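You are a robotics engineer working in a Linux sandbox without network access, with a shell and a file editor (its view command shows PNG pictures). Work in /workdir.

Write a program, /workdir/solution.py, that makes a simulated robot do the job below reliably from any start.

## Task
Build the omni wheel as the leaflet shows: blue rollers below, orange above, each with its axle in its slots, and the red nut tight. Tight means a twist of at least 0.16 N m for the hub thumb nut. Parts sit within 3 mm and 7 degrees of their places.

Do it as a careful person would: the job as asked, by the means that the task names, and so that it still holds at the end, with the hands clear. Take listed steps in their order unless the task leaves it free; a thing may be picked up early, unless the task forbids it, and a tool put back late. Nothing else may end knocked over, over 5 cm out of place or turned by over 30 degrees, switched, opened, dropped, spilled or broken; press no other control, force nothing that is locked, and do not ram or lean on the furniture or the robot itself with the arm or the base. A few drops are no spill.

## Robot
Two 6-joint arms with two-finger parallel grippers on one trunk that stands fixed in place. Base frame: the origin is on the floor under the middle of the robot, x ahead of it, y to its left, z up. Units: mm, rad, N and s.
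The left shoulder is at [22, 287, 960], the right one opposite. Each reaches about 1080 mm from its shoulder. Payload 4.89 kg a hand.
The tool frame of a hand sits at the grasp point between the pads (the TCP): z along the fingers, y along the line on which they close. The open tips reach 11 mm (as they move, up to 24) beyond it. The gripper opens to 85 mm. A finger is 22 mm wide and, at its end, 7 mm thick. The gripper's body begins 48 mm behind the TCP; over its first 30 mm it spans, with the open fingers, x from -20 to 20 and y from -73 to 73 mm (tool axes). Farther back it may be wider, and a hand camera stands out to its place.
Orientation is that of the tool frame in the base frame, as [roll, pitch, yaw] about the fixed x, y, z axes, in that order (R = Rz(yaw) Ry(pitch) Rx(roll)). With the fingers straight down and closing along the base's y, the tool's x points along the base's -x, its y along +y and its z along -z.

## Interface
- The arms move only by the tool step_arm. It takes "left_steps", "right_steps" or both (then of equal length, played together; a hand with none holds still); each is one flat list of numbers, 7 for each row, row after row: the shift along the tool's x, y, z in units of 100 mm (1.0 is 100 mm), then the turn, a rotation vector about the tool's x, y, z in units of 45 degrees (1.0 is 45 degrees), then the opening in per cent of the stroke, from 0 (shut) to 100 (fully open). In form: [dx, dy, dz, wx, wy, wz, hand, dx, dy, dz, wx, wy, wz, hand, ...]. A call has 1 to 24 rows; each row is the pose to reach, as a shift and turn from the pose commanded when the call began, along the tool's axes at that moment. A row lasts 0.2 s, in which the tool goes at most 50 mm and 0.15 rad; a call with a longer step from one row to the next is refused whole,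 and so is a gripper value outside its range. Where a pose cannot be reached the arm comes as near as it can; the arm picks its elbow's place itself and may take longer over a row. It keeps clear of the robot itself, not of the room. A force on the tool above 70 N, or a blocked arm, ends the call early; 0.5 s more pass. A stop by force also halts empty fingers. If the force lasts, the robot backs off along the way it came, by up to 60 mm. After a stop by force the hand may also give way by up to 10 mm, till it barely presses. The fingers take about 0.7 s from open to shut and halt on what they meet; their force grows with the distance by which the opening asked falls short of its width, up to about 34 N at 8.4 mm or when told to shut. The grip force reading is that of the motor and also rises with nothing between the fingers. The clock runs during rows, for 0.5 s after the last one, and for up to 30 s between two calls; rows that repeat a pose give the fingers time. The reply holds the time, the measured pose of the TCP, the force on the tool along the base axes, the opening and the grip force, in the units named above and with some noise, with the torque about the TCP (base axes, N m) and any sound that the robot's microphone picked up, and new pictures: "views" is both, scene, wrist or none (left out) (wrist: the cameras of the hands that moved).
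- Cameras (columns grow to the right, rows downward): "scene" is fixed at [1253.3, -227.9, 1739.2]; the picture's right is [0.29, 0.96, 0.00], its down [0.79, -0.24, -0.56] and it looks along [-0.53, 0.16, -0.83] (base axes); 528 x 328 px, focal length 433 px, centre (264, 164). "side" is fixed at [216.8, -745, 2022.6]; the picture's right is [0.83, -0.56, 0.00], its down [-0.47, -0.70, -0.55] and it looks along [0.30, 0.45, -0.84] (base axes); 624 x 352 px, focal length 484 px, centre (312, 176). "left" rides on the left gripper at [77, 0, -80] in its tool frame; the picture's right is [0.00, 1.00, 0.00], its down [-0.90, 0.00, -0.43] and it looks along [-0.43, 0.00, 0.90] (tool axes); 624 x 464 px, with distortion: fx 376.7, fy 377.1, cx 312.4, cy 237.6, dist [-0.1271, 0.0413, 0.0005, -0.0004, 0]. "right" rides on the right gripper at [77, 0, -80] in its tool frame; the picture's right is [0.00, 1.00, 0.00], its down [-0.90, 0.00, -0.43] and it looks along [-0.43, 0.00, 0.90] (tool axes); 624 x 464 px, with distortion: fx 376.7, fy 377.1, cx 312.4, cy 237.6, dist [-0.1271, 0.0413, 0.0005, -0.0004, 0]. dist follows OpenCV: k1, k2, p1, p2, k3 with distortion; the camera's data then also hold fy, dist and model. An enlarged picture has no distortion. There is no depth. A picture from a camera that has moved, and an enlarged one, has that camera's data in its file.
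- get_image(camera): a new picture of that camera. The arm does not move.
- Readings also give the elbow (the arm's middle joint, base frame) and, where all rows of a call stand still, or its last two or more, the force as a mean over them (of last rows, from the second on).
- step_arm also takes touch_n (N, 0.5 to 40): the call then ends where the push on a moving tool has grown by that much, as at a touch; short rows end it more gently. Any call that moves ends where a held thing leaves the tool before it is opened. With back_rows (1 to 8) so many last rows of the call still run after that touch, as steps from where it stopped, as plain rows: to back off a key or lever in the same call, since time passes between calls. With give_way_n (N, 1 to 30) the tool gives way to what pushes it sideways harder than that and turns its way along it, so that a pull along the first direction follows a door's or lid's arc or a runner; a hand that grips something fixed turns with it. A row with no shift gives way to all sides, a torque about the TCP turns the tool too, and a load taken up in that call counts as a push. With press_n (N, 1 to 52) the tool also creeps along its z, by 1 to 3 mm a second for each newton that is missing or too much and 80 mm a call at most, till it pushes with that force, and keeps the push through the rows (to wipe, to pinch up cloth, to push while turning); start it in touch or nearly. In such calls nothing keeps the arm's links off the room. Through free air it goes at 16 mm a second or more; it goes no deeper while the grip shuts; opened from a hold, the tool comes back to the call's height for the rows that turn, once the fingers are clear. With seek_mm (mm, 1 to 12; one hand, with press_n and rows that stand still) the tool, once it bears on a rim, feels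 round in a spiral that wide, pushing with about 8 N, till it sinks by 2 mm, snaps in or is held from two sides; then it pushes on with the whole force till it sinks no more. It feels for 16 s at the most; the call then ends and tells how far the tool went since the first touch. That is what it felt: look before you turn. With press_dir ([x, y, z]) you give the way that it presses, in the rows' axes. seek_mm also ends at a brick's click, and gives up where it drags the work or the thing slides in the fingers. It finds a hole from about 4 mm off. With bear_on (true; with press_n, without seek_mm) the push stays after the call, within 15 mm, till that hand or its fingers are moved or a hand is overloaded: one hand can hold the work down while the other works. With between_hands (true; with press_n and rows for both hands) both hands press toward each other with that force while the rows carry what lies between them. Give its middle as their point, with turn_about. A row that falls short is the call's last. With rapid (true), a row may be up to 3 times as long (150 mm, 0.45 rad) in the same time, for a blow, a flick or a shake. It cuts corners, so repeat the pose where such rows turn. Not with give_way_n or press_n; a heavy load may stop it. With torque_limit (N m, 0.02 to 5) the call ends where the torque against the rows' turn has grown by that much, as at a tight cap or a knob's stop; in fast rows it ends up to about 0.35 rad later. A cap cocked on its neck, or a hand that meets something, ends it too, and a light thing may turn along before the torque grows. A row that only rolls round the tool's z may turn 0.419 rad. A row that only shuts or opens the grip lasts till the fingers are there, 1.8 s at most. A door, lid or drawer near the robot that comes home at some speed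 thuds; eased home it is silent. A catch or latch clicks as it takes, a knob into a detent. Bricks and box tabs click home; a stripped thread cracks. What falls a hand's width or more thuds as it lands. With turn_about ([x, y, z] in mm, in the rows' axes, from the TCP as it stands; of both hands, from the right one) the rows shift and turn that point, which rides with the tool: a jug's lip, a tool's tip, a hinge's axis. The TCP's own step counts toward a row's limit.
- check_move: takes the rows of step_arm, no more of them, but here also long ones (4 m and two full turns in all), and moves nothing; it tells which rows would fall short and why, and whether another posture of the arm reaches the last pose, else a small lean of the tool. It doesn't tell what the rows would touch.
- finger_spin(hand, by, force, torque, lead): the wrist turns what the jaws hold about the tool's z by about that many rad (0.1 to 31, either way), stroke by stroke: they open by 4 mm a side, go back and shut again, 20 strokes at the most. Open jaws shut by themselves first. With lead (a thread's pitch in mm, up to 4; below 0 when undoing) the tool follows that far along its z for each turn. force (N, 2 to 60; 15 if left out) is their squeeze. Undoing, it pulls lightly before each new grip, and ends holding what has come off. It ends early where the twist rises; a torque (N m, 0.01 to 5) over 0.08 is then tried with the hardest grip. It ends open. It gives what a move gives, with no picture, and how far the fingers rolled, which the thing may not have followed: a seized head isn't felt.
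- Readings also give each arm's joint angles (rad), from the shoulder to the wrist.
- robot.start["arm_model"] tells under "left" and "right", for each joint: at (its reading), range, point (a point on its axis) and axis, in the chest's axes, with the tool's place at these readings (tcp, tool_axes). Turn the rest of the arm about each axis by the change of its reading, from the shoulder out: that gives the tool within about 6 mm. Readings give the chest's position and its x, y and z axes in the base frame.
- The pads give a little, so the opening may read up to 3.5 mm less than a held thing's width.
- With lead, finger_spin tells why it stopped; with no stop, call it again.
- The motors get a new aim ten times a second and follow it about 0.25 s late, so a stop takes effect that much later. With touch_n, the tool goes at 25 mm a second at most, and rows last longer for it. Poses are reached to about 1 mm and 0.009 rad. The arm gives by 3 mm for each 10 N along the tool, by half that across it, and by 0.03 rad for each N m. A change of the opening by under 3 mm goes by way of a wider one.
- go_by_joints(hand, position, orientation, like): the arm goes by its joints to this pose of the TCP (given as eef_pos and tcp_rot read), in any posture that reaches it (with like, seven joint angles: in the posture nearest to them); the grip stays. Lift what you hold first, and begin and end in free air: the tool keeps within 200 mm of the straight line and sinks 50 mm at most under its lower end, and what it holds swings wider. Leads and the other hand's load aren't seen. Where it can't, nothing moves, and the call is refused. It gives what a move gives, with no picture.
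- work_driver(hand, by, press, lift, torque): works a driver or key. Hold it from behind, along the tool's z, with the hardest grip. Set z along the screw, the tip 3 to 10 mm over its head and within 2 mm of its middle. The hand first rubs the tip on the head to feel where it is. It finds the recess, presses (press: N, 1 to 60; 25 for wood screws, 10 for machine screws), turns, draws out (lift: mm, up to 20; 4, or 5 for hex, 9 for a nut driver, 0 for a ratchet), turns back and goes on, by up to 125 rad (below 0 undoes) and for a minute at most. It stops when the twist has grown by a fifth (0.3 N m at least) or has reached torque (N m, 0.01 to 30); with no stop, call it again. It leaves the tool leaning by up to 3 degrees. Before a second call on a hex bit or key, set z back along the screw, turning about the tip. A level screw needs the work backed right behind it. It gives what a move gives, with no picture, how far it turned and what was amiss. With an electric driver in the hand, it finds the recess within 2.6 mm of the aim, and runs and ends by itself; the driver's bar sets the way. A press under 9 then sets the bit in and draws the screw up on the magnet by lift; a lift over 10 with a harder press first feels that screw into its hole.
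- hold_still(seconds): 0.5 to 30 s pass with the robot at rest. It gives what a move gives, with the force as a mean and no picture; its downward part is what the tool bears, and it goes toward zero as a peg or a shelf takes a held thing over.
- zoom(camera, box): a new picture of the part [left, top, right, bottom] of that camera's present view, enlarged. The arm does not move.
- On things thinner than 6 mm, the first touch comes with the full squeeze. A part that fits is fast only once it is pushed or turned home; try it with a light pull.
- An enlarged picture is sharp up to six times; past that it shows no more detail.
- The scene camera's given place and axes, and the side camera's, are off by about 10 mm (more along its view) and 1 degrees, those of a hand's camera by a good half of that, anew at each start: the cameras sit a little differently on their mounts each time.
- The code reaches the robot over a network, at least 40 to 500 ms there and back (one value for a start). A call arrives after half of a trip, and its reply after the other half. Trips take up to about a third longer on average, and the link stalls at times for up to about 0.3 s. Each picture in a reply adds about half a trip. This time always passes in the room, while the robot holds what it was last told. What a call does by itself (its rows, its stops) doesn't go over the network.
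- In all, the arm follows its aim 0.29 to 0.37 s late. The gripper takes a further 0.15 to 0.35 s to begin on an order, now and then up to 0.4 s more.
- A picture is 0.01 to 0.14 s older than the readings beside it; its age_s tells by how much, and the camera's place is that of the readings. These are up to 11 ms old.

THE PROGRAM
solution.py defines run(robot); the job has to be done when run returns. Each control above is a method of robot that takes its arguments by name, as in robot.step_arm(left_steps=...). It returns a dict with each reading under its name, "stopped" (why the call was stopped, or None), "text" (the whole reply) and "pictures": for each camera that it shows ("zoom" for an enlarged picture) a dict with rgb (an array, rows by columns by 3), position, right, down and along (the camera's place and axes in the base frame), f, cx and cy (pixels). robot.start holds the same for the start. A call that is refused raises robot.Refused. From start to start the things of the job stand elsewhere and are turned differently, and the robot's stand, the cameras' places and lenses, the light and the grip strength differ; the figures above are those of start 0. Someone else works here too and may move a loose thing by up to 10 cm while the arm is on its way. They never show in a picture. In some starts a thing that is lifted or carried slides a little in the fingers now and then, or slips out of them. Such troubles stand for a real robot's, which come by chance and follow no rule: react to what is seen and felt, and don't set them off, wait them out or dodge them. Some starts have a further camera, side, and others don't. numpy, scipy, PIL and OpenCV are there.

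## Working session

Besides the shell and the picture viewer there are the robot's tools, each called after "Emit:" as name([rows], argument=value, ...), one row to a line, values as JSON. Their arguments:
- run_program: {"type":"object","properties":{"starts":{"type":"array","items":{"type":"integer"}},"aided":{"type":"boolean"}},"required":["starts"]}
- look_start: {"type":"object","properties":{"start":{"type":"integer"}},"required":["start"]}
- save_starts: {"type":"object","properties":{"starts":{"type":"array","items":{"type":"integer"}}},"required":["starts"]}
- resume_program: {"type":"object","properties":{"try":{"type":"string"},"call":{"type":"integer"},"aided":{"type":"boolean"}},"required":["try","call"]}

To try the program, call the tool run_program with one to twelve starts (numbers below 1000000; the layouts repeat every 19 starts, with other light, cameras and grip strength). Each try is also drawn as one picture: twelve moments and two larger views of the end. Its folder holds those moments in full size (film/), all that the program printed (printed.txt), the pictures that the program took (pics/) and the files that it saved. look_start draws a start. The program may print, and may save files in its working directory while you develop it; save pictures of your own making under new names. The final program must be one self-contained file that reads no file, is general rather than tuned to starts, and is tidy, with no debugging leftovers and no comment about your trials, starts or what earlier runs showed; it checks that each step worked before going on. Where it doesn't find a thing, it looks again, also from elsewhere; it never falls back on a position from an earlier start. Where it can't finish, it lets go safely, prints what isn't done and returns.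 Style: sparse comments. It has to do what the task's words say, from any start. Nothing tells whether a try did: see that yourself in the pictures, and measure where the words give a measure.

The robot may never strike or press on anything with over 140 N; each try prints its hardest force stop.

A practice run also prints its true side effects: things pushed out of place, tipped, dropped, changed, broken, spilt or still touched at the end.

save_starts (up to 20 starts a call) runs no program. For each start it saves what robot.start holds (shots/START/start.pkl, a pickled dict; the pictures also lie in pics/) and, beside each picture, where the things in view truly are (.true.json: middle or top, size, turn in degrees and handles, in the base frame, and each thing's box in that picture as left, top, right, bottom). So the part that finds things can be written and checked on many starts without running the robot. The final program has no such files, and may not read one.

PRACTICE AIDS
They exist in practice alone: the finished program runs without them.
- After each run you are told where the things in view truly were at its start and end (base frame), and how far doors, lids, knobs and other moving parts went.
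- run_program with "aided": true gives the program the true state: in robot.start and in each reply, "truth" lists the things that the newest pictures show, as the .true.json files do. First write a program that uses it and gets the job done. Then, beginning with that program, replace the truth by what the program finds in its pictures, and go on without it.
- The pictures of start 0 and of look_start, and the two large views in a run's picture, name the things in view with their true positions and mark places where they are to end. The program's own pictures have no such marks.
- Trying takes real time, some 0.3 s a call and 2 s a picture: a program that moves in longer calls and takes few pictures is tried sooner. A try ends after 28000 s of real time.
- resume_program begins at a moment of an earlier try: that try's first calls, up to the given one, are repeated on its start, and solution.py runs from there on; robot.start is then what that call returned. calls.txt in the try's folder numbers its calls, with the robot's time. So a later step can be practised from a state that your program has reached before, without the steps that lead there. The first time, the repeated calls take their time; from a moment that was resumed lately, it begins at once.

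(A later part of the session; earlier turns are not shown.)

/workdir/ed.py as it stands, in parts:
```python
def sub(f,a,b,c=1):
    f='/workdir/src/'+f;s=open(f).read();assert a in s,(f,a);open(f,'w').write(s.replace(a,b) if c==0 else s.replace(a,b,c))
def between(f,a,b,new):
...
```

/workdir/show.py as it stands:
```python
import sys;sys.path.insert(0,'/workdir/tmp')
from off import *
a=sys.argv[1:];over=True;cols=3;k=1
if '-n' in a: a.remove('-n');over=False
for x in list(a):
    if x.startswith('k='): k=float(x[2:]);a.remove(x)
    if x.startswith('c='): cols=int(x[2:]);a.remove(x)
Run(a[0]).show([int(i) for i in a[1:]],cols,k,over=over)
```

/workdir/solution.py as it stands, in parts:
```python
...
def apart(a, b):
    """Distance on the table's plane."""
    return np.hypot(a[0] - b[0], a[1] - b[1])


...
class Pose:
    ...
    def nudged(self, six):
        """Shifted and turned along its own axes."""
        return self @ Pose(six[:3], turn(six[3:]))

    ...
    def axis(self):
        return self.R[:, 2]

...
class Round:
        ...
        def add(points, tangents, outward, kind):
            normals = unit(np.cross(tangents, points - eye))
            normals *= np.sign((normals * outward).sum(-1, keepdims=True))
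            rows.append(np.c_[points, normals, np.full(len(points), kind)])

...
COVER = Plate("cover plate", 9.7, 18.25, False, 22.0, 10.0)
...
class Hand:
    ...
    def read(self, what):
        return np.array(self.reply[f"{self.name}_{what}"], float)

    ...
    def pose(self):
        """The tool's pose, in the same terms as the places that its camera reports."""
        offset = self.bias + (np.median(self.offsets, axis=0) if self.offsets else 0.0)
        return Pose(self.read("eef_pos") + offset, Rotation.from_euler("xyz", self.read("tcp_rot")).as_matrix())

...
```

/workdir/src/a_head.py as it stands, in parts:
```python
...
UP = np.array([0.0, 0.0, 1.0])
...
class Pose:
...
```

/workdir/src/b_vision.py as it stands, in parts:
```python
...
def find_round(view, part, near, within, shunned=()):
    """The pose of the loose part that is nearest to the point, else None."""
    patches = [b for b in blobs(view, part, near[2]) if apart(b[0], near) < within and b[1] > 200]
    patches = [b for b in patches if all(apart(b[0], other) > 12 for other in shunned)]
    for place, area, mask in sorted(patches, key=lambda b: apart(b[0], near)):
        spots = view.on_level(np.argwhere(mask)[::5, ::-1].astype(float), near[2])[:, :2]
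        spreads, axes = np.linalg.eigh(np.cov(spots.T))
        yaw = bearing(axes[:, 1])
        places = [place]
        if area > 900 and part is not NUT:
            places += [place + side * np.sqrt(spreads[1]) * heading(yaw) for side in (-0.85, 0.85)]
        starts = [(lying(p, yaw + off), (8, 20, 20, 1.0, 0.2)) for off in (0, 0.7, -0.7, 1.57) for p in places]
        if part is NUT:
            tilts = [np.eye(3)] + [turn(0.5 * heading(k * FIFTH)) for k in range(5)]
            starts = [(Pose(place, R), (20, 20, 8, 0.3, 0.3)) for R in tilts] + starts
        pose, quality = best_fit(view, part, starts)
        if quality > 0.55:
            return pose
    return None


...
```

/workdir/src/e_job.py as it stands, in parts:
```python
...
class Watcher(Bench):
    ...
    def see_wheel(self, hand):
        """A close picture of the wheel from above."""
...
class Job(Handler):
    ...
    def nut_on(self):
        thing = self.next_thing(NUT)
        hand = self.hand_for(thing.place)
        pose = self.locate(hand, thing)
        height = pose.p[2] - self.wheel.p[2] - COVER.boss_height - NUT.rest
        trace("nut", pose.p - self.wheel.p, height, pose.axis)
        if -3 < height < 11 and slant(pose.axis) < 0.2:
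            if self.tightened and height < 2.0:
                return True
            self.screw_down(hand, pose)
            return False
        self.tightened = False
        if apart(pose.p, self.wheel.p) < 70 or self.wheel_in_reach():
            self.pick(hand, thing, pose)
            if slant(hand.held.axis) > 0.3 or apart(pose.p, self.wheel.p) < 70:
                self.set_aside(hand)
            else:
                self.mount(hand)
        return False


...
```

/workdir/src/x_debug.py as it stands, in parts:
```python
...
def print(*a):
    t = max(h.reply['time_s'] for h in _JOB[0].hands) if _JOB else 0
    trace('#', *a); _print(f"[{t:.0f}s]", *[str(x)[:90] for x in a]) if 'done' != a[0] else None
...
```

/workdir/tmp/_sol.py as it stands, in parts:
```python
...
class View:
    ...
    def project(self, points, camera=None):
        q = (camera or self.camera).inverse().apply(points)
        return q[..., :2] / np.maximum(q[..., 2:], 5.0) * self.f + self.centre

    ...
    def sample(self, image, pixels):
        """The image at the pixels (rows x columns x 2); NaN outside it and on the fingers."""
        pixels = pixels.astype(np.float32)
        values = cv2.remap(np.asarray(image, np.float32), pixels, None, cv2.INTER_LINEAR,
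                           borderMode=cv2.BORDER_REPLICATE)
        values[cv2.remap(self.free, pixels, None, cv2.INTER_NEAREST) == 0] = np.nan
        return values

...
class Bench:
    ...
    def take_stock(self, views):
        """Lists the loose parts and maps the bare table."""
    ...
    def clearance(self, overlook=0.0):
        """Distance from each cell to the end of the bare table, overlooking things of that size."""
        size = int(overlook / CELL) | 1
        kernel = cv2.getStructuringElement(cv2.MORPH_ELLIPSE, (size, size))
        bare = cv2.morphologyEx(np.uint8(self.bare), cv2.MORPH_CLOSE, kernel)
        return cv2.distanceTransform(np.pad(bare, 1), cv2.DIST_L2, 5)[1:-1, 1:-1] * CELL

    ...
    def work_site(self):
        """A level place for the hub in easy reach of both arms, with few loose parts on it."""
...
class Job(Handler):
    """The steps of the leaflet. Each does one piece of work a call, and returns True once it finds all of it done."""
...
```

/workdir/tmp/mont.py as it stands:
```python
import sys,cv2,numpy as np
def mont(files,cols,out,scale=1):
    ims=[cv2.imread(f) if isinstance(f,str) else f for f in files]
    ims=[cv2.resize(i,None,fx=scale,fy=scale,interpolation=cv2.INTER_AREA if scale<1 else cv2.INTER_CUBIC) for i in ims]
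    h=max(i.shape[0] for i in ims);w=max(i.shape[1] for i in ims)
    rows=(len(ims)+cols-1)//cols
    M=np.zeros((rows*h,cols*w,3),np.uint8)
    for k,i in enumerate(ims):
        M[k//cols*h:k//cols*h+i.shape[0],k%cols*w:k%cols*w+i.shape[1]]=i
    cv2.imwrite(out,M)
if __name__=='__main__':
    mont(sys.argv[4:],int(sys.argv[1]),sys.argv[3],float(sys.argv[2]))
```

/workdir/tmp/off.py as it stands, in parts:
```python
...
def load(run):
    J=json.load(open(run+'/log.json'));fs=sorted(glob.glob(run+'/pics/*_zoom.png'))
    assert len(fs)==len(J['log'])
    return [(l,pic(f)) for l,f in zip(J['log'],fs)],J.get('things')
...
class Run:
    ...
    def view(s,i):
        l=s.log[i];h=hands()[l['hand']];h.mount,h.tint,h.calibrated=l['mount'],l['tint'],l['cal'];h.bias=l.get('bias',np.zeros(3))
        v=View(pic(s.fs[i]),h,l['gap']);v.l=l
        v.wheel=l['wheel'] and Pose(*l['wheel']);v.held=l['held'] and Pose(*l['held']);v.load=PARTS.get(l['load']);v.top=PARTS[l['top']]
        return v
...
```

```bash
cd /workdir && python3 - <<'E'
import sys;sys.path.insert(0,'/workdir')
from ed import *
sub('b_vision.py',"        if quality > 0.55:\n            return pose\n","        if quality > 0.55:\n            return pose if pose.axis[2] >= 0 else pose.nudged(np.r_[0, 0, 0, np.pi, 0, 0])\n")
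sub('e_job.py',"""        height = pose.p[2] - self.wheel.p[2] - COVER""","""        if pose.p[2] > self.wheel.p[2]:
            self.see_wheel(hand)
        height = pose.p[2] - self.wheel.p[2] - COVER""")
sub('e_job.py',"if -3 < height < 11 and slant","if -3 < height < 11 and apart(pose.p, self.wheel.p) < 4 and slant")
E
cat > lint.py <<'E'
import ast,builtins,sys,numpy as np,cv2
src=open('/workdir/solution.py').read();t=ast.parse(src)
defs=set(dir(builtins));attrs=set()
for n in ast.walk(t):
    if isinstance(n,(ast.FunctionDef,ast.ClassDef)): defs.add(n.name);attrs.add(n.name)
    if isinstance(n,ast.Name) and isinstance(n.ctx,ast.Store): defs.add(n.id);attrs.add(n.id) if False else 0
    if isinstance(n,ast.arg): defs.add(n.arg)
    if isinstance(n,ast.alias): defs.add((n.asname or n.name).split('.')[0])
    if isinstance(n,ast.ExceptHandler) and n.name: defs.add(n.name)
    if isinstance(n,ast.Attribute) and isinstance(n.ctx,ast.Store): attrs.add(n.attr)
    if isinstance(n,ast.ClassDef):
        for b in n.body:
            if isinstance(b,ast.AnnAssign): attrs.add(b.target.id)
            if isinstance(b,ast.Assign): attrs.add(b.targets[0].id)
used={n.id for n in ast.walk(t) if isinstance(n,ast.Name) and isinstance(n.ctx,ast.Load)}
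print('undefined',used-defs)
known=attrs|set(dir(np))|set(dir(cv2))|set(dir(np.ndarray))|set(dir(list))|set(dir(dict))|set(dir(str))|set(dir(np.linalg))
ua={n.attr for n in ast.walk(t) if isinstance(n,ast.Attribute) and isinstance(n.ctx,ast.Load)}
print('attrs?',ua-known)
top={x.id for n in t.body if isinstance(n,ast.Assign) for y in n.targets for x in ast.walk(y) if isinstance(x,ast.Name)}|{n.name for n in t.body if isinstance(n,(ast.FunctionDef,ast.ClassDef))}
print('unused',top-used,attrs-ua-used-top)
import symtable
def walk(s,outer):
    for y in s.get_symbols():
        if y.is_global() and y.is_referenced() and y.get_name() not in outer: print('global?',s.get_name(),y.get_name())
    for c in s.get_children(): walk(c,outer)
st=symtable.symtable(src,'s','exec');walk(st,{y.get_name() for y in st.get_symbols() if y.is_assigned() or y.is_imported() or y.is_namespace()}|set(dir(builtins)))
print('long',[i+1 for i,l in enumerate(src.split('\n')) if len(l)>125][:30])
E
./mk.sh src/x_debug.py tmp/x_norollers.py; python3 lint.py
```

```text
1537 solution.py
undefined set()
attrs? {'write', 'extract_stack', 'zoom', 'from_matrix', 'as_rotvec', 'Refused', 'from_euler', 'x', 'from_rotvec', 'step_arm', 'as_matrix', 'start'}
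unused {'run'} {'__matmul__', 'tested', '__getattr__'}
global? top self
long [197, 1389, 1459, 1460, 1488, 1499, 1510]
```

Emit:
run_program(starts=[2,7,10,13,15,17])

```text
start 2: the program ran to its end; ended at 400 s after 214 calls; force stops 0; side effects: none; picture: runs/011_start2/film.png
truly, at the start (base frame, mm): hub plate middle [845.0, 63.0, 776.0], turned 67.0 degrees; black spoke plate middle [973.0, 370.0, 763.0], turned 6.0 degrees; cover plate middle [890.0, -171.0, 758.0], turned -99.0 degrees; blue roller middle [877.0, 332.0, 759.0], turned -177.0 degrees; blue roller middle [698.0, 419.0, 751.0], turned -3.0 degrees; blue roller middle [836.0, -367.0, 750.0], turned -122.0 degrees; blue roller middle [690.0, -364.0, 751.0], turned 22.0 degrees; blue roller middle [693.0, 178.0, 751.0], turned -37.0 degrees; orange roller middle [879.0, 481.0, 751.0], turned 113.0 degrees; orange roller middle [714.0, 287.0, 751.0], turned 64.0 degrees; orange roller middle [706.0, 31.0, 751.0], turned 177.0 degrees; orange roller middle [813.0, -60.0, 751.0], turned -30.0 degrees; orange roller middle [1011.0, -338.0, 751.0], turned -117.0 degrees; hub thumb nut middle [680.0, -182.0, 748.0], turned 85.0 degrees; omni spoke board middle [851.0, 306.0, 746.0], turned -89.0 degrees
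truly, at the end (base frame, mm): hub plate middle [743.0, 13.0, 776.0], turned -136.0 degrees; black spoke plate middle [742.0, 12.0, 771.0], turned 148.0 degrees; cover plate middle [742.0, 14.0, 788.0], turned 76.0 degrees; blue roller middle [877.0, 332.0, 759.0], turned -177.0 degrees; blue roller middle [698.0, 419.0, 751.0], turned -3.0 degrees; blue roller middle [836.0, -367.0, 750.0], turned -122.0 degrees; blue roller middle [690.0, -364.0, 751.0], turned 22.0 degrees; blue roller middle [693.0, 178.0, 751.0], turned -37.0 degrees; orange roller middle [879.0, 481.0, 751.0], turned 113.0 degrees; orange roller middle [714.0, 287.0, 751.0], turned 64.0 degrees; orange roller middle [682.0, -118.0, 751.0], turned 176.0 degrees; orange roller middle [813.0, -60.0, 751.0], turned -30.0 degrees; orange roller middle [1011.0, -338.0, 751.0], turned -117.0 degrees; hub thumb nut middle [742.0, 12.0, 808.0], turned 163.0 degrees
[396s] The wheel is built and its nut is tight.

start 7: the program ran to its end; ended at 1058 s after 636 calls; force stops 0; side effects: none; picture: runs/011_start7/film.png
truly, at the start (base frame, mm): hub plate middle [922.0, -90.0, 776.0], turned -7.0 degrees; black spoke plate middle [917.0, 141.0, 764.0], turned 108.0 degrees; cover plate middle [933.0, -380.0, 758.0], turned 88.0 degrees; blue roller middle [824.0, 269.0, 759.0], turned -118.0 degrees; blue roller middle [842.0, 0.0, 750.0], turned -95.0 degrees; blue roller middle [876.0, -523.0, 750.0], turned -89.0 degrees; blue roller middle [700.0, -165.0, 751.0], turned 1.0 degrees; blue roller middle [728.0, 369.0, 751.0], turned 168.0 degrees; orange roller middle [680.0, 206.0, 751.0], turned 64.0 degrees; orange roller middle [749.0, 253.0, 758.0], turned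 23.0 degrees; orange roller middle [765.0, -183.0, 751.0], turned -130.0 degrees; orange roller middle [792.0, -45.0, 751.0], turned 168.0 degrees; orange roller middle [912.0, -201.0, 751.0], turned -58.0 degrees; hub thumb nut middle [780.0, -527.0, 748.0], turned 106.0 degrees; omni cover board middle [848.0, -360.0, 746.0], turned -90.0 degrees; omni spoke board middle [848.0, 160.0, 746.0], turned -90.0 degrees
truly, at the end (base frame, mm): hub plate middle [718.0, 32.0, 782.0], turned -4.0 degrees; black spoke plate middle [917.0, 141.0, 764.0], turned 108.0 degrees; cover plate middle [933.0, -380.0, 758.0], turned 88.0 degrees; blue roller middle [824.0, 269.0, 759.0], turned -118.0 degrees; blue roller middle [842.0, 0.0, 750.0], turned -95.0 degrees; blue roller middle [876.0, -523.0, 750.0], turned -89.0 degrees; blue roller middle [700.0, -165.0, 751.0], turned 1.0 degrees; blue roller middle [728.0, 369.0, 751.0], turned 168.0 degrees; orange roller middle [680.0, 206.0, 751.0], turned 64.0 degrees; orange roller middle [749.0, 253.0, 758.0], turned 24.0 degrees; orange roller middle [765.0, -183.0, 751.0], turned -130.0 degrees; orange roller middle [792.0, -45.0, 751.0], turned 168.0 degrees; orange roller middle [912.0, -201.0, 751.0], turned -58.0 degrees; hub thumb nut middle [780.0, -527.0, 748.0], turned 106.0 degrees; green lead middle [764.0, 561.0, 743.0]; omni cover board middle [848.0, -360.0, 746.0], turned -90.0 degrees
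[1053s] Not done: the blue rollers and the spoke plate; the orange rollers and the cover; the nut

start 10: the program ran to its end; ended at 424 s after 205 calls; force stops 0; side effects: none; picture: runs/011_start10/film.png
truly, at the start (base frame, mm): hub plate middle [859.0, -2.0, 776.0], turned -83.0 degrees; black spoke plate middle [908.0, 166.0, 764.0], turned -164.0 degrees; cover plate middle [867.0, -216.0, 758.0], turned -1.0 degrees; blue roller middle [898.0, 370.0, 759.0], turned -72.0 degrees; blue roller middle [704.0, 33.0, 751.0], turned 179.0 degrees; blue roller middle [789.0, -360.0, 759.0], turned 132.0 degrees; blue roller middle [966.0, -99.0, 751.0], turned 115.0 degrees; blue roller middle [717.0, 304.0, 751.0], turned -179.0 degrees; orange roller middle [709.0, 163.0, 751.0], turned 103.0 degrees; orange roller middle [700.0, 391.0, 751.0], turned -166.0 degrees; orange roller middle [689.0, -233.0, 751.0], turned -169.0 degrees; orange roller middle [729.0, -45.0, 751.0], turned 43.0 degrees; orange roller middle [976.0, -355.0, 751.0], turned 161.0 degrees; hub thumb nut middle [896.0, -400.0, 750.0], turned -51.0 degrees; omni cover board middle [848.0, -260.0, 746.0], turned -90.0 degrees
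truly, at the end (base frame, mm): hub plate middle [786.0, -16.0, 776.0], turned -108.0 degrees; black spoke plate middle [786.0, -17.0, 771.0], turned 176.0 degrees; cover plate middle [787.0, -18.0, 788.0], turned -38.0 degrees; blue roller middle [898.0, 370.0, 759.0], turned -72.0 degrees; blue roller middle [688.0, -135.0, 751.0], turned 179.0 degrees; blue roller middle [789.0, -360.0, 759.0], turned 132.0 degrees; blue roller middle [966.0, -99.0, 751.0], turned 115.0 degrees; blue roller middle [717.0, 304.0, 751.0], turned -179.0 degrees; orange roller middle [709.0, 163.0, 751.0], turned 103.0 degrees; orange roller middle [700.0, 391.0, 751.0], turned -166.0 degrees; orange roller middle [689.0, -233.0, 751.0], turned -169.0 degrees; orange roller middle [690.0, -421.0, 751.0], turned 40.0 degrees; orange roller middle [976.0, -355.0, 751.0], turned 161.0 degrees; hub thumb nut middle [786.0, -17.0, 807.0], turned 4.0 degrees; green lead middle [764.0, 661.0, 743.0]
[304s] Trying again: the fingers shut to 0 mm on the thumb nut.
[420s] The wheel is built and its nut is tight.

start 13: the program ran to its end; ended at 479 s after 227 calls; force stops 0; side effects: none; picture: runs/011_start13/film.png
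truly, at the start (base frame, mm): hub plate middle [899.0, -25.0, 776.0], turned -88.0 degrees; black spoke plate middle [959.0, 293.0, 764.0], turned 93.0 degrees; cover plate middle [897.0, -239.0, 758.0], turned 179.0 degrees; blue roller middle [844.0, 357.0, 759.0], turned -95.0 degrees; blue roller middle [972.0, 109.0, 751.0], turned 41.0 degrees; blue roller middle [832.0, -365.0, 759.0], turned 79.0 degrees; blue roller middle [683.0, -392.0, 751.0], turned -146.0 degrees; blue roller middle [744.0, 461.0, 751.0], turned -107.0 degrees; orange roller middle [759.0, -44.0, 751.0], turned 41.0 degrees; orange roller middle [694.0, -18.0, 751.0], turned 81.0 degrees; orange roller middle [672.0, -217.0, 751.0], turned -118.0 degrees; orange roller middle [729.0, 37.0, 751.0], turned 47.0 degrees; orange roller middle [952.0, -351.0, 759.0], turned -157.0 degrees; hub thumb nut middle [905.0, -453.0, 748.0], turned 7.0 degrees; omni cover board middle [846.0, -257.0, 746.0], turned -89.0 degrees; omni spoke board middle [848.0, 260.0, 746.0], turned -90.0 degrees
truly, at the end (base frame, mm): hub plate middle [779.0, 8.0, 776.0], turned -115.0 degrees; black spoke plate middle [778.0, 7.0, 771.0], turned 26.0 degrees; cover plate middle [777.0, 7.0, 788.0], turned 170.0 degrees; blue roller middle [844.0, 357.0, 759.0], turned -95.0 degrees; blue roller middle [972.0, 109.0, 751.0], turned 41.0 degrees; blue roller middle [832.0, -365.0, 759.0], turned 79.0 degrees; blue roller middle [683.0, -392.0, 751.0], turned -146.0 degrees; blue roller middle [744.0, 461.0, 751.0], turned -107.0 degrees; orange roller middle [686.0, -130.0, 751.0], turned 40.0 degrees; orange roller middle [687.0, 132.0, 751.0], turned 80.0 degrees; orange roller middle [672.0, -217.0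, 751.0], turned -118.0 degrees; orange roller middle [752.0, -443.0, 751.0], turned 46.0 degrees; orange roller middle [952.0, -351.0, 759.0], turned -157.0 degrees; hub thumb nut middle [778.0, 7.0, 808.0], turned 157.0 degrees; green lead middle [764.0, 661.0, 743.0]
[360s] Trying again: the fingers shut to 0 mm on the thumb nut.
[474s] The wheel is built and its nut is tight.

start 15: the program ran to its end; ended at 429 s after 218 calls; force stops 0; side effects: none; picture: runs/011_start15/film.png
truly, at the start (base frame, mm): hub plate middle [811.0, 4.0, 776.0], turned -84.0 degrees; black spoke plate middle [839.0, 399.0, 764.0], turned -85.0 degrees; cover plate middle [797.0, -196.0, 758.0], turned -153.0 degrees; blue roller middle [579.0, 36.0, 751.0], turned 135.0 degrees; blue roller middle [727.0, 244.0, 759.0], turned 172.0 degrees; blue roller middle [657.0, -47.0, 751.0], turned 25.0 degrees; blue roller middle [573.0, -250.0, 751.0], turned 151.0 degrees; blue roller middle [706.0, 44.0, 751.0], turned -7.0 degrees; orange roller middle [708.0, 151.0, 750.0], turned -118.0 degrees; orange roller middle [590.0, 432.0, 751.0], turned -156.0 degrees; orange roller middle [588.0, -374.0, 751.0], turned 156.0 degrees; orange roller middle [676.0, -491.0, 751.0], turned -45.0 degrees; orange roller middle [811.0, -459.0, 751.0], turned 71.0 degrees; hub thumb nut middle [633.0, -126.0, 753.0], turned -88.0 degrees; omni cover board middle [748.0, -260.0, 746.0], turned -90.0 degrees; omni spoke board middle [764.0, 306.0, 746.0], turned -92.0 degrees
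truly, at the end (base frame, mm): hub plate middle [761.0, -27.0, 776.0], turned -97.0 degrees; black spoke plate middle [761.0, -28.0, 771.0], turned -101.0 degrees; cover plate middle [759.0, -28.0, 788.0], turned -166.0 degrees; blue roller middle [579.0, 36.0, 751.0], turned 135.0 degrees; blue roller middle [727.0, 244.0, 759.0], turned 172.0 degrees; blue roller middle [657.0, -47.0, 751.0], turned 25.0 degrees; blue roller middle [573.0, -250.0, 751.0], turned 151.0 degrees; blue roller middle [639.0, 107.0, 751.0], turned -8.0 degrees; orange roller middle [708.0, 151.0, 750.0], turned -118.0 degrees; orange roller middle [590.0, 432.0, 751.0], turned -156.0 degrees; orange roller middle [588.0, -374.0, 751.0], turned 156.0 degrees; orange roller middle [676.0, -491.0, 751.0], turned -45.0 degrees; orange roller middle [811.0, -459.0, 751.0], turned 71.0 degrees; hub thumb nut middle [761.0, -28.0, 806.0], turned -63.0 degrees; green lead middle [664.0, 661.0, 743.0]; omni spoke board middle [764.0, 306.0, 746.0], turned -92.0 degrees
[284s] Trying again: the fingers shut to 39 mm on the thumb nut.
[343s] Trying again: the fingers shut to 0 mm on the thumb nut.
[425s] The wheel is built and its nut is tight.

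start 17: the program ran to its end; ended at 341 s after 185 calls; force stops 0; side effects: none; picture: runs/011_start17/film.png
truly, at the start (base frame, mm): hub plate middle [741.0, -35.0, 776.0], turned -73.0 degrees; black spoke plate middle [895.0, 348.0, 764.0], turned -92.0 degrees; cover plate middle [963.0, -354.0, 758.0], turned -47.0 degrees; blue roller middle [692.0, 398.0, 751.0], turned -92.0 degrees; blue roller middle [795.0, 440.0, 751.0], turned -78.0 degrees; blue roller middle [937.0, -47.0, 751.0], turned -12.0 degrees; blue roller middle [877.0, -112.0, 751.0], turned 114.0 degrees; blue roller middle [688.0, 151.0, 751.0], turned -35.0 degrees; orange roller middle [770.0, 91.0, 751.0], turned 157.0 degrees; orange roller middle [752.0, 186.0, 759.0], turned 29.0 degrees; orange roller middle [901.0, 24.0, 751.0], turned 7.0 degrees; orange roller middle [697.0, -314.0, 751.0], turned 36.0 degrees; orange roller middle [677.0, -251.0, 751.0], turned -91.0 degrees; hub thumb nut middle [965.0, -107.0, 748.0], turned -115.0 degrees; omni spoke board middle [848.0, 260.0, 746.0], turned -90.0 degrees
truly, at the end (base frame, mm): hub plate middle [745.0, -33.0, 776.0], turned -96.0 degrees; black spoke plate middle [745.0, -35.0, 771.0], turned -171.0 degrees; cover plate middle [746.0, -36.0, 788.0], turned -27.0 degrees; blue roller middle [692.0, 398.0, 751.0], turned -92.0 degrees; blue roller middle [795.0, 440.0, 751.0], turned -78.0 degrees; blue roller middle [937.0, -47.0, 751.0], turned -12.0 degrees; blue roller middle [877.0, -112.0, 751.0], turned 114.0 degrees; blue roller middle [688.0, 151.0, 751.0], turned -35.0 degrees; orange roller middle [770.0, 91.0, 751.0], turned 157.0 degrees; orange roller middle [752.0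, 186.0, 759.0], turned 29.0 degrees; orange roller middle [901.0, 24.0, 751.0], turned 7.0 degrees; orange roller middle [697.0, -314.0, 751.0], turned 36.0 degrees; orange roller middle [677.0, -251.0, 751.0], turned -91.0 degrees; hub thumb nut middle [745.0, -35.0, 808.0], turned 163.0 degrees; green lead middle [764.0, 661.0, 743.0]
[336s] The wheel is built and its nut is tight.
```

```bash
cd /workdir; for s in 17 10; do echo == $s; grep -v "stock" runs/011_start$s/trace.txt | cut -c1-260; done; echo == 7; head -22 runs/011_start7/trace.txt | cut -c1-330
```

```text
== 17
[51s c28 p11] # done survey
[58s c30 p12] pick left spoke plate [890. 346. 770.]
[73s c38 p14]   held [-0.55 0. 25.62] [ 0. -0.01 -1. ] 29.9 tool [-0. -0.01 -1. ]
[91s c45 p15] mount [ 0.25 0.37 -0.44] [-0.62 -0.1 25.79] [ 0. -0.01 -1. ] False
[96s c49 p16] plate [ 0.69 0.37 23.26] 35.82 [ 0. -0. 1.]
[96s c49 p16] # done layer blue roller spoke plate
[98s c51 p17] pick right cover plate [ 962. -352. 756.]
[114s c59 p19]   held [ 1.46 0. 22.81] [-0. -0. -1.] 43.9 tool [ 0. -0. -1.]
[128s c64 p20] mount [ 0.16 0.71 -0.2 ] [ 1.27 -0.1 22.59] [ 0. -0. -1.] True
[133s c68 p21] plate [0.67 0.6 9.36] 0.29 [0. 0. 1.]
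[133s c68 p21] # done layer orange roller cover plate
[136s c70 p22] nut [222.63 -71.08 -39.34] -57.34 [-0. -0.01 1. ]
[136s c70 p22] pick right thumb nut [ 965. -107. 749.]
[143s c75 p23]   held [ 0.79 0. 24.94] [-0.2 -0. -0.98] 31.1 tool [ 0.19 0.07 -0.98]
[157s c83 p24] mount [-0.08 -0.31 0.11] [ 1.27 -0.26 24.26] [-0.2 -0. -0.98] True
[164s c89 p26] nut [ 0.4 0.45 24.97] 6.97 [-0.01 -0.04 1. ]
[179s c94 p26] stroke [ 1.3 1.82 -0.7 ] -2.61 [0.03 0.12 0.02] {}
[191s c98 p26] stroke [ 0.7 0.82 -6.2 ] -2.6 [-0.02 0.08 0.04] {}
[202s c102 p26]   ! right stopped in row 13 (right hand): the torque grew by the amount asked; the commanded pose is now the measured one {}
[202s c102 p26] stroke [ 0.9 0.12 -12.5 ] -2.03 [ 0.02 -0.01 -0.1 ] {'stopped': 'stopped in row 13 (right hand): the torque grew by the amount asked; the commanded pose is now the measured one'}
[232s c123 p26] twists [0. 0.1 0.13 0.18 0.19 0.19 0.2 0.23 0.25 0.25 0.3 0.29 0.32 0.29 0.35 0.29 0.37 0.38]
[249s c137 p26] on -1 [-0.25 -0.33 -0.31 -0.27 -0.31 -0.3 -0.29 -0.29 -0.22 -0.22 -0.23 -0.24 -0.25 -0.25]
[254s c139 p26]   ! right stopped in row 4 (right hand): the held thing left the tool; the commanded pose is now the measured one {}
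[260s c143 p28] nut [ 0.34 0.54 22.2 ] 4.2 [-0.01 -0.03 1. ]
[275s c148 p28] stroke [ 0.62 -0.22 -0.19] -2.6 [ 0.18 -0.01 0.01] {}
[287s c152 p28] stroke [ 0.42 -0.72 -6.99] -2.6 [-0.05 0.07 0.04] {}
[296s c156 p28]   ! right stopped in row 4 (right hand): the torque grew by the amount asked; the commanded pose is now the measured one {}
[296s c156 p28] stroke [ 0.92 -0.52 -9.89] 1.3 [ 0. 0.02 -0.01] {'stopped': 'stopped in row 4 (right hand): the torque grew by the amount asked; the commanded pose is now the measured one'}
[325s c178 p28] twists [ 0. -0.01 0.02 0.01 0.07 0.06 0.12 0.06 0.15 0.16 0.15 0.16 0.21 0.21 0.23 0.31 0.28 0.33 0.34]
[336s c184 p30] nut [ 0.51 0.57 19.89] 1.89 [-0.01 -0.03 1. ]
[336s c184 p30] # done nut_on
[336s c184 p30] # The wheel is built and its nut is tight.
== 10
[56s c28 p11] # done survey
[63s c30 p12] pick right blue roller [705. 33. 755.]
[76s c37 p14]   held [-1.03 0. 16.56] [ 1. -0. -0.] 21.5 tool [-0. -0.1 -1. ]
[76s c37 p14] set_down blue roller [ 686. -136. 742.]
[88s c43 p15] pick right orange roller [729. -46. 755.]
[101s c50 p17]   held [-0.74 0. 17.26] [ 1. -0. -0.01] 21.2 tool [-0.06 0.07 -1. ]
[101s c50 p17] set_down orange roller [ 690. -420. 742.]
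[117s c58 p19] pick right hub plate [858. -3. 757.]
[127s c64 p20]   held [ 2.18 0. 69.89] [-0.05 -0. -1. ] 7.5 tool [ 0.05 0.02 -1. ]
[127s c64 p20] set_down hub plate [746. 0. 742.]
[139s c72 p22] pick left spoke plate [904. 170. 771.]
[158s c80 p24]   held [ 1.15 0. 25.48] [ 0. 0. -1.] 29.3 tool [ 0. 0. -1.]
[175s c87 p25] mount [-0.16 -0.04 -0.57] [ 1.1 0.27 25.24] [ 0. 0. -1.] True
[181s c91 p26] plate [-0.09 -0.68 23.11] -35.96 [ 0. -0. 1.]
[181s c91 p26] # done layer blue roller spoke plate
[183s c93 p27] pick right cover plate [ 868. -216. 757.]
[201s c101 p29]   held [-1. 0. 24.48] [ 0. 0. -1.] 43.9 tool [-0. 0. -1.]
[214s c106 p30] mount [-0.38 0.43 -0.07] [-0.91 0.08 24.54] [ 0. 0.01 -1. ] True
[220s c110 p31] plate [0.06 0.87 9.76] 0.09 [ 0. -0. 1.]
[220s c110 p31] # done layer orange roller cover plate
[224s c112 p32] nut [ 149.33 -401.57 -38.42] -56.42 [-0.01 -0.22 0.98]
[224s c112 p32] pick right thumb nut [ 896. -400. 751.]
[235s c117 p33]   held [-0.4 0. 19.32] [-0. -0. -1.] 31.7 tool [-0. 0.24 -0.97]
[248s c122 p34] mount [ 0.82 -0.04 0.41] [ 0.23 0.15 18.69] [-0.01 0.03 -1. ] True
[255s c128 p36] nut [ 0.98 0.63 24.72] 6.72 [-0.03 -0.01 1. ]
[271s c133 p36] stroke [ 0.3 -0.05 0.13] -2.59 [-0.06 -0.13 0.04] {}
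[284s c137 p36] stroke [ 0.2 -1.15 -6.57] -2.59 [-0.05 0.07 0.04] {}
[296s c141 p36] stroke [ 1.1 0.75 -12.47] -2.6 [-0.05 -0.12 0.1 ] {}
[304s c144 p36] # Trying again: the fingers shut to 0 mm on the thumb nut.
[318s c152 p39] nut [ 0.25 -0.11 22.44] 4.44 [-0. -0.01 1. ]
[334s c157 p39] stroke [ 0.27 -0.15 -0.8 ] -2.6 [-0.01 0.1 0.01] {}
[346s c161 p39] stroke [ 1.87 1.55 -7.5 ] -2.6 [ 0.01 -0.06 0.05] {}
[359s c165 p39]   ! right stopped in row 10 (right hand): the torque grew by the amount asked; the commanded pose is now the measured one {}
[359s c165 p39] stroke [ 1.27 0.05 -10.4 ] -0.81 [ 0.11 0. -0.11] {'stopped': 'stopped in row 10 (right hand): the torque grew by the amount asked; the commanded pose is now the measured one'}
[388s c183 p39] twists [0. 0.15 0.17 0.22 0.11 0.23 0.28 0.22 0.23 0.29 0.31 0.28 0.27 0.36 0.31]
[408s c197 p39] on 1 [0.32 0.34 0.36 0.37 0.39 0.4 0.37 0.39 0.43 0.49 0.45 0.42 0.49 0.46]
[411s c199 p39]   ! right stopped in row 4 (right hand): the held thing left the tool; the commanded pose is now the measured one {}
[420s c204 p41] nut [ 0.49 0.1 19.12] 1.12 [-0.02 -0.04 1. ]
[420s c204 p41] # done nut_on
[420s c204 p41] # The wheel is built and its nut is tight.
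== 7
[60s c28 p11] stock [923.19 -89.88 755.59] [] spo[912 144] cov[ 932 -380] blu[963 862] blu[826 268] blu[727 369] blu[ 697 -164] blu[841   1] blu[ 873 -520] ora[752 252] ora[679 206] ora[ 910 -198] ora[ 760 -184] ora[791 -43] ora[841 779] thu[ 777 -525] leaflet [[1014. -88. 740.59]]
[60s c28 p11] # done survey
[70s c32 p13] pick right hub plate [923. -90. 756.]
[80s c37 p14]   held [ 4.03 0. 69.22] [-0.11 0. -0.99] 7.8 tool [ 0.09 0.04 -1. ]
[80s c37 p14] set_down hub plate [722. 32. 741.]
[96s c47 p17] pick right hub plate [725. 32. 763.]
[107s c53 p18]   held [ 3.07 0. 68.67] [-0.05 0. -1. ] 7.5 tool [ 0.16 0.03 -0.99]
[107s c53 p18] set_down hub plate [722. 32. 741.]
[121s c63 p21] pick right hub plate [722. 32. 763.]
[132s c68 p22]   held [ 3.73 0. 69.87] [-0.05 0. -1. ] 7.3 tool [ 0.15 0.04 -0.99]
[132s c68 p22] set_down hub plate [722. 32. 741.]
[146s c78 p25] pick right hub plate [722. 31. 762.]
[156s c83 p26]   held [ 1.78 0. 69.87] [-0.06 0. -1. ] 7.6 tool [ 0.15 0.05 -0.99]
[156s c83 p26] set_down hub plate [722. 32. 741.]
[170s c93 p29] pick right hub plate [723. 32. 763.]
[182s c99 p30]   held [ 0.81 0. 69.81] [-0.05 -0. -1. ] 7.2 tool [ 0.14 0.04 -0.99]
[182s c99 p30] set_down hub plate [722. 32. 741.]
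[196s c109 p33] pick right hub plate [724. 32. 763.]
[207s c115 p34]   held [ 2.77 0. 70.36] [-0.05 0. -1. ] 7.3 tool [ 0.15 0.04 -0.99]
[207s c115 p34] set_down hub plate [722. 32. 741.]
[222s c125 p37] pick right hub plate [722. 32. 762.]
[232s c130 p38]   held [ 2.41 0. 70.33] [-0.05 -0.01 -1. ] 7.1 tool [ 0.15 0.03 -0.99]
```

```bash
cd /workdir && for s in 15 13 2; do echo == $s; grep -v "stock\|held\|done\|  ! " runs/011_start$s/trace.txt | sed "s/{'stopped.*/STOP/" | cut -c1-200; done; python3 show.py 011_start10 19 20 21 25 26 31 c=3
```

```text
== 15
[62s c31 p12] pick left blue roller [706. 45. 754.]
[74s c38 p14] set_down blue roller [638. 108. 741.]
[87s c46 p16] pick left hub plate [811. 3. 756.]
[94s c51 p17] set_down hub plate [746. 0. 741.]
[105s c59 p19] pick left spoke plate [834. 396. 771.]
[136s c74 p22] mount [-0.61 -0.22 -0.37] [ 2.13 -0.25 26.36] [-0. -0. -1.] False
[141s c78 p23] plate [-0.3 0.5 23.25] 35.98 [ 0. -0. 1.]
[144s c80 p24] pick right cover plate [ 798. -194. 757.]
[174s c94 p27] mount [-0.61 -0.34 0.11] [-3.02 -0.14 24.28] [-0. 0. -1.] True
[179s c98 p28] plate [-0.78 0.03 10.09] -0.16 [0. 0. 1.]
[182s c100 p29] nut [-112.95 -126.32 -33.43] -51.43 [-0.3 0.53 0.79]
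[182s c100 p29] pick right thumb nut [ 632. -126. 755.]
[194s c106 p30] set_down thumb nut [590. -68. 741.]
[207s c112 p31] nut [-155.92 -67.94 -39.54] -57.54 [-0.03 -0.03 1. ]
[207s c112 p31] pick right thumb nut [590. -68. 749.]
[229s c124 p33] mount [ 0.24 -0.31 1.18] [ 2.24 -0.19 20.65] [-0. 0.02 -1. ] True
[236s c130 p35] nut [ 1.07 0.9 24.56] 6.56 [-0.02 -0.05 1. ]
[252s c136 p35] stroke [-1.01 0.86 -0.89] -2.6 [-0.06 0.11 0.06] {}
[264s c140 p35] stroke [-0.91 1.26 -7.39] -2.61 [0.04 0.09 0.01] {}
[276s c144 p35] stroke [ -0.71 1.16 -12.09] -2.6 [-0.02 0.1 0.1 ] {}
[284s c147 p35] # Trying again: the fingers shut to 39 mm on the thumb nut.
[296s c155 p38] nut [ 0.37 0.84 22.06] 4.06 [-0.01 -0.08 1. ]
[311s c160 p38] stroke [ 0.41 0.64 -2.28] -2.6 [0. 0.02 0.08] {}
[322s c164 p38] stroke [ 0.41 -0.06 -6.48] -2.6 [-0.03 0.11 0.04] {}
[336s c168 p38] stroke [ 1.01 0.04 -9.78] -2.59 [-0.06 0.12 0.12] {}
[343s c171 p38] # Trying again: the fingers shut to 0 mm on the thumb nut.
[360s c181 p42] nut [ 0.63 0.12 18.63] 0.63 [-0.13 -0.01 0.99]
[375s c186 p42] stroke [-0.79 -0.49 -0.41] -2.6 [-0.02 0.12 0.01] {}
[384s c190 p42] stroke [-0.59 -0.09 -6.11] 0.57 [ 0.04 0.02 -0.13] STOP
[395s c196 p42] twists [0. 0.4 0.38]
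[412s c210 p42] on 1 [0.49 0.46 0.44 0.45 0.4 0.38 0.41 0.44 0.28 0.43 0.4 0.52 0.57 0.54]
[425s c217 p44] nut [ 0.98 0.56 17.07] -0.93 [-0.02 -0.06 1. ]
[425s c217 p44] # The wheel is built and its nut is tight.
== 13
[64s c30 p12] pick right orange roller [693. -22. 752.]
[79s c38 p14] set_down orange roller [686. 132. 739.]
[91s c44 p15] pick right orange roller [759. -47. 752.]
[104s c51 p17] set_down orange roller [ 686. -128. 739.]
[116s c57 p18] pick right orange roller [728. 36. 752.]
[130s c64 p20] set_down orange roller [ 750. -444. 739.]
[147s c72 p22] pick right hub plate [899. -27. 754.]
[156s c77 p23] set_down hub plate [746. 0. 739.]
[169s c85 p25] pick left spoke plate [950. 292. 769.]
[203s c99 p28] mount [-0.22 -0.48 -0.45] [-0.54 -0. 27.65] [-0.05 -0. -1. ] False
[209s c103 p29] plate [-0.62 0.42 23.18] -35.67 [ 0.01 -0. 1. ]
[212s c105 p30] pick right cover plate [ 898. -240. 755.]
[246s c121 p33] mount [0.17 0.48 8.47] [-0.76 0.03 23.34] [ 0. -0. -1.] True
[265s c122 p33] seek [-0.63 2.58 -1.93] {'the right tool went since the first touch': [-0.5, 2.7, -1.6]}
[266s c123 p33] mount [ 0.37 2.88 -1.93] True
[272s c127 p34] plate [1.53 2.28 9.97] 4.27 [0. 0. 1.]
[276s c129 p35] nut [ 160.78 -454.86 -40.27] -58.27 [-0.05 -0.03 1. ]
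[276s c129 p35] pick right thumb nut [ 906. -453. 747.]
[305s c144 p37] mount [0.59 0.19 0.85] [ 1.37 -0.18 19.18] [ 0.01 0.01 -1. ] True
[312s c150 p39] nut [ 0.42 1. 25.08] 7.08 [-0.03 -0.03 1. ]
[328s c155 p39] stroke [-0.04 0.64 -0.15] -2.59 [-0.03 0.1 0.05] {}
[340s c159 p39] stroke [-0.14 0.64 -5.05] -2.6 [-0.02 0.11 0.07] {}
[352s c163 p39] stroke [ -1.24 -1.06 -11.55] -2.6 [-0.15 0.13 0.02] {}
[360s c166 p39] # Trying again: the fingers shut to 0 mm on the thumb nut.
[373s c174 p42] nut [-0.57 -0.12 23.86] 5.86 [ 0.01 -0.02 1. ]
[389s c179 p42] stroke [ 0.53 0.52 -0.14] -2.6 [-0.03 0.07 0. ] {}
[402s c183 p42] stroke [ 0.73 1.42 -5.44] -2.6 [-0.04 0.13 0.06] {}
[413s c187 p42] stroke [ 0.73 1.12 -11.14] -0.46 [-0.03 -0.05 0.04] STOP
[442s c205 p42] twists [0. 0.17 0.18 0.08 0.18 0.24 0.22 0.09 0.22 0.24 0.27 0.3 0.29 0.33 0.33]
[461s c219 p42] on 1 [0.33 0.32 0.25 0.27 0.34 0.31 0.33 0.34 0.35 0.35 0.38 0.38 0.41 0.4 ]
[474s c226 p44] nut [ 0.36 0.75 19.11] 1.11 [-0.01 -0.06 1. ]
[474s c226 p44] # The wheel is built and its nut is tight.
== 2
[63s c31 p12] pick left orange roller [705. 31. 754.]
[75s c38 p14] set_down orange roller [ 682. -120. 741.]
[88s c46 p16] pick left hub plate [846. 64. 756.]
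[96s c51 p17] set_down hub plate [738. 12. 741.]
[107s c59 p19] pick left spoke plate [966. 366. 770.]
[142s c75 p22] mount [ 0.14 -0.24 -0.43] [ 1.08 0.23 27.96] [-0.2 0. -0.98] False
[148s c79 p23] plate [-0.5 -0.73 23.31] 36.0 [0. 0. 1.]
[150s c81 p24] pick right cover plate [ 892. -172. 756.]
[180s c95 p27] mount [0.3 0.39 0.23] [-1.03 0.19 23.82] [ 0. -0. -1.] True
[185s c99 p28] plate [ 0.32 -0.24 9.51] 0.31 [-0. 0. 1.]
[187s c101 p29] nut [ -56.89 -192.27 -40.61] -58.61 [-0.03 -0.05 1. ]
[187s c101 p29] pick right thumb nut [ 682. -181. 748.]
[207s c111 p31] mount [-0.03 -0.15 0.02] [-0.71 0.05 19.88] [ 0.01 -0.02 -1. ] True
[214s c117 p33] nut [ 0.5 0.63 24.95] 6.95 [-0.03 -0.03 1. ]
[229s c122 p33] stroke [-0.2 -0.88 -1.51] -2.6 [-0.02 0.1 0.05] {}
[240s c126 p33] stroke [ 0.2 -0.18 -7.41] -2.6 [-0.03 0.07 0.04] {}
[254s c130 p33] stroke [ 0.6 0.02 -13.31] -2.59 [ 0.01 -0.02 0.04] STOP
[286s c152 p33] twists [0. 0.07 0.15 0.13 0.19 0.16 0.15 0.16 0.21 0.18 0.2 0.21 0.19 0.23 0.22 0.26 0.23 0.31 0.33]
[303s c166 p33] on 1 [0.36 0.32 0.38 0.4 0.46 0.48 0.44 0.44 0.44 0.4 0.46 0.43 0.47 0.43]
[316s c172 p35] nut [ 0.87 0.66 22.45] 4.45 [-0.03 -0.03 1. ]
[332s c177 p35] stroke [ 0.33 0.27 -1.68] -2.6 [-0.04 0.12 0.04] {}
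[344s c181 p35] stroke [ 0.33 -0.33 -7.48] -2.59 [-0.04 0.06 0.02] {}
[354s c185 p35] stroke [ 0.63 -0.33 -10.98] 0.23 [-0.08 -0.02 -0.09] STOP
[385s c207 p35] twists [0. 0.13 0.18 0.23 0.19 0.24 0.22 0.18 0.25 0.24 0.26 0.2 0.22 0.27 0.31 0.28 0.3 0.31 0.33]
[396s c213 p37] nut [ 0.88 0.86 19.76] 1.76 [-0.03 -0.03 1. ]
[396s c213 p37] # The wheel is built and its nut is tight.
```

View /workdir/tmp/m1.png

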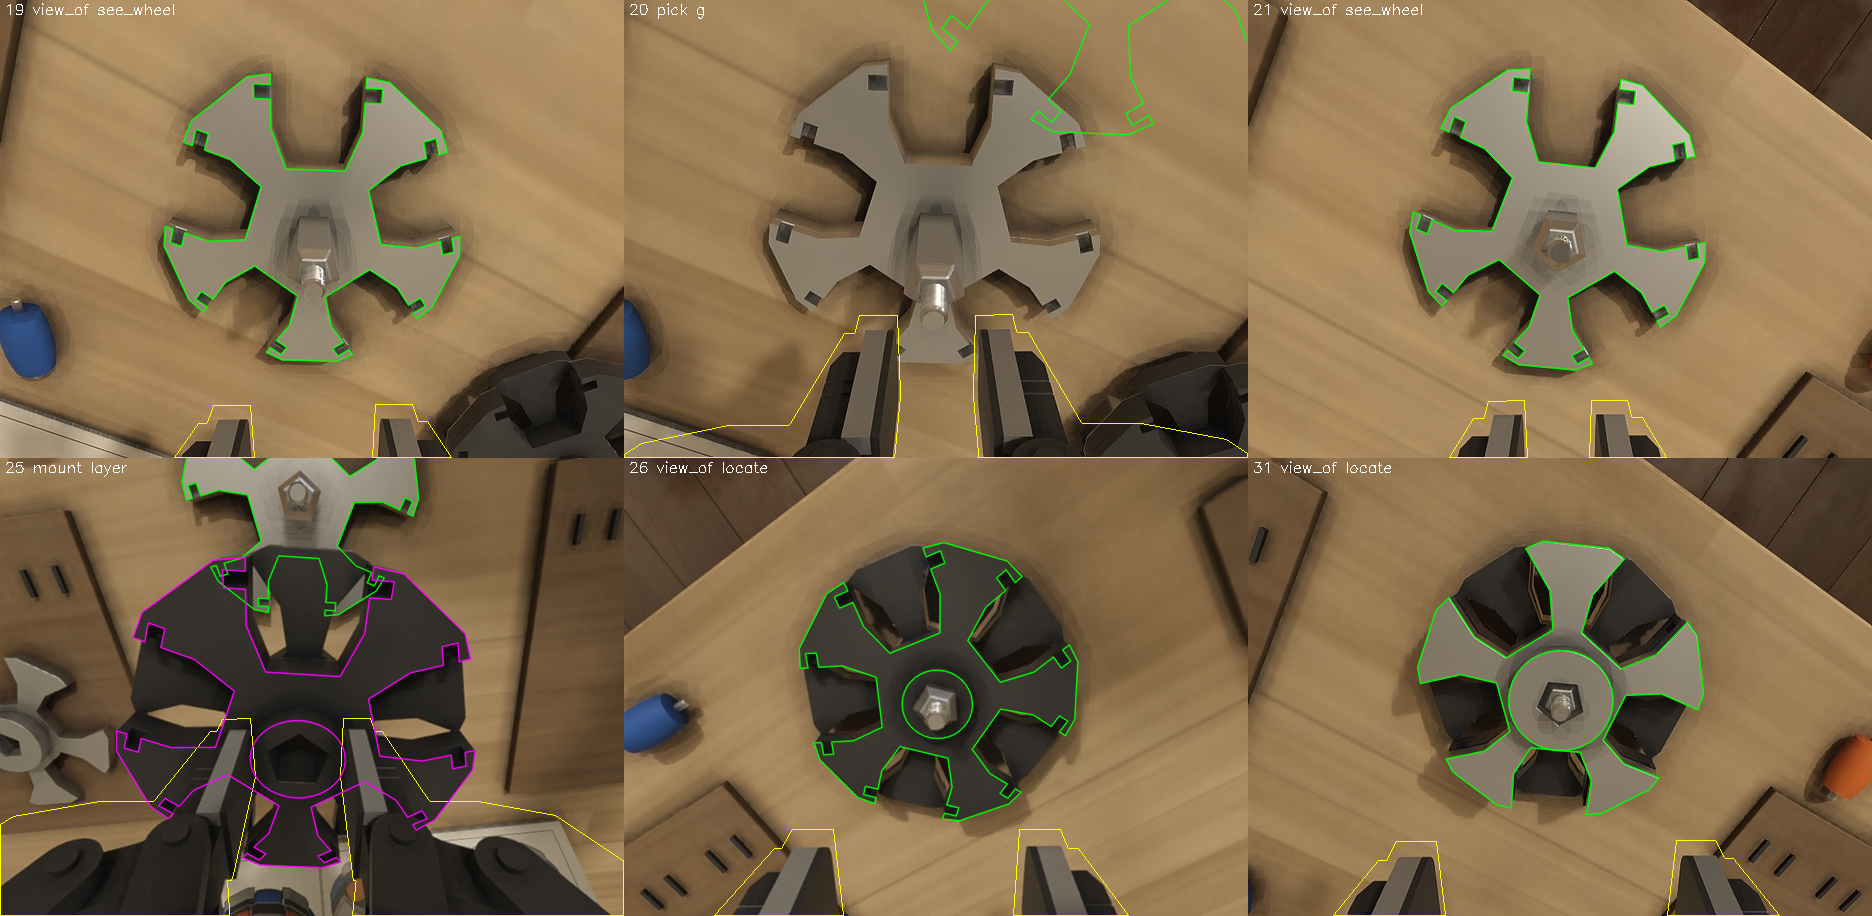

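```bash
cd /workdir && cat > tmp/t11.py <<'E'
import sys;sys.path.insert(0,'/workdir/tmp')
from off import *
import types
ims=[]
for run in sys.argv[1:]:
    R=Run(run);vs=[]
    for i in range(4):
        l=R.log[i];last=[m for m in R.log if m['hand']==l['hand']][-1]
        l.update(mount=last['mount'],tint=last['tint'],cal=True,bias=last['bias']);vs.append(R.view(i))
    J=Job(types.SimpleNamespace(start=pickle.load(open('/workdir/shots/0/start.pkl','rb'))))
    J.wheel=Pose(*R.log[12]['wheel']);J.table=J.wheel.p[2]-15;J.take_stock(vs)
    cells=J.cells+UP*J.table
    rgb=np.nanmedian([v.sample(v.rgb,v.project(cells)) for v in vs],axis=0)
    site=J.work_site();print(run,site,[round(apart(h.base,site)) for h in J.hands])
    a=np.ascontiguousarray(np.uint8(np.nan_to_num(rgb))[...,::-1])
    b=np.dstack([J.bare*255,np.clip(J.clearance(60.)*2,0,255),J.bare*0]).astype(np.uint8)
    for im in (a,b):
        cv2.circle(im,(int((site[1]+760)/4),int((site[0]-350)/4)),16,(0,0,255),1)
        for p in J.leaflet[::17]: im[int((p[0]-350)/4),int((p[1]+760)/4)]=(0,0,255)
    ims+=[cv2.resize(x[::-1,::-1][20:170],None,fx=1.7,fy=1.7) for x in (a,b)]
mont(ims,2,'tmp/m1.png')
E
python3 tmp/t11.py 011_start7 011_start2 011_start10 011_start13 011_start15 010_start1 2>/dev/null
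```

```text
011_start7 [738.   -12.   740.59] [804, 791]
011_start2 [738.    12.   740.52] [791, 804]
011_start10 [746.     0.   741.61] [804, 804]
011_start13 [746.     0.   739.25] [804, 804]
011_start15 [746.     0.   740.91] [804, 804]
010_start1 [702.   -64.   740.57] [804, 734]
```

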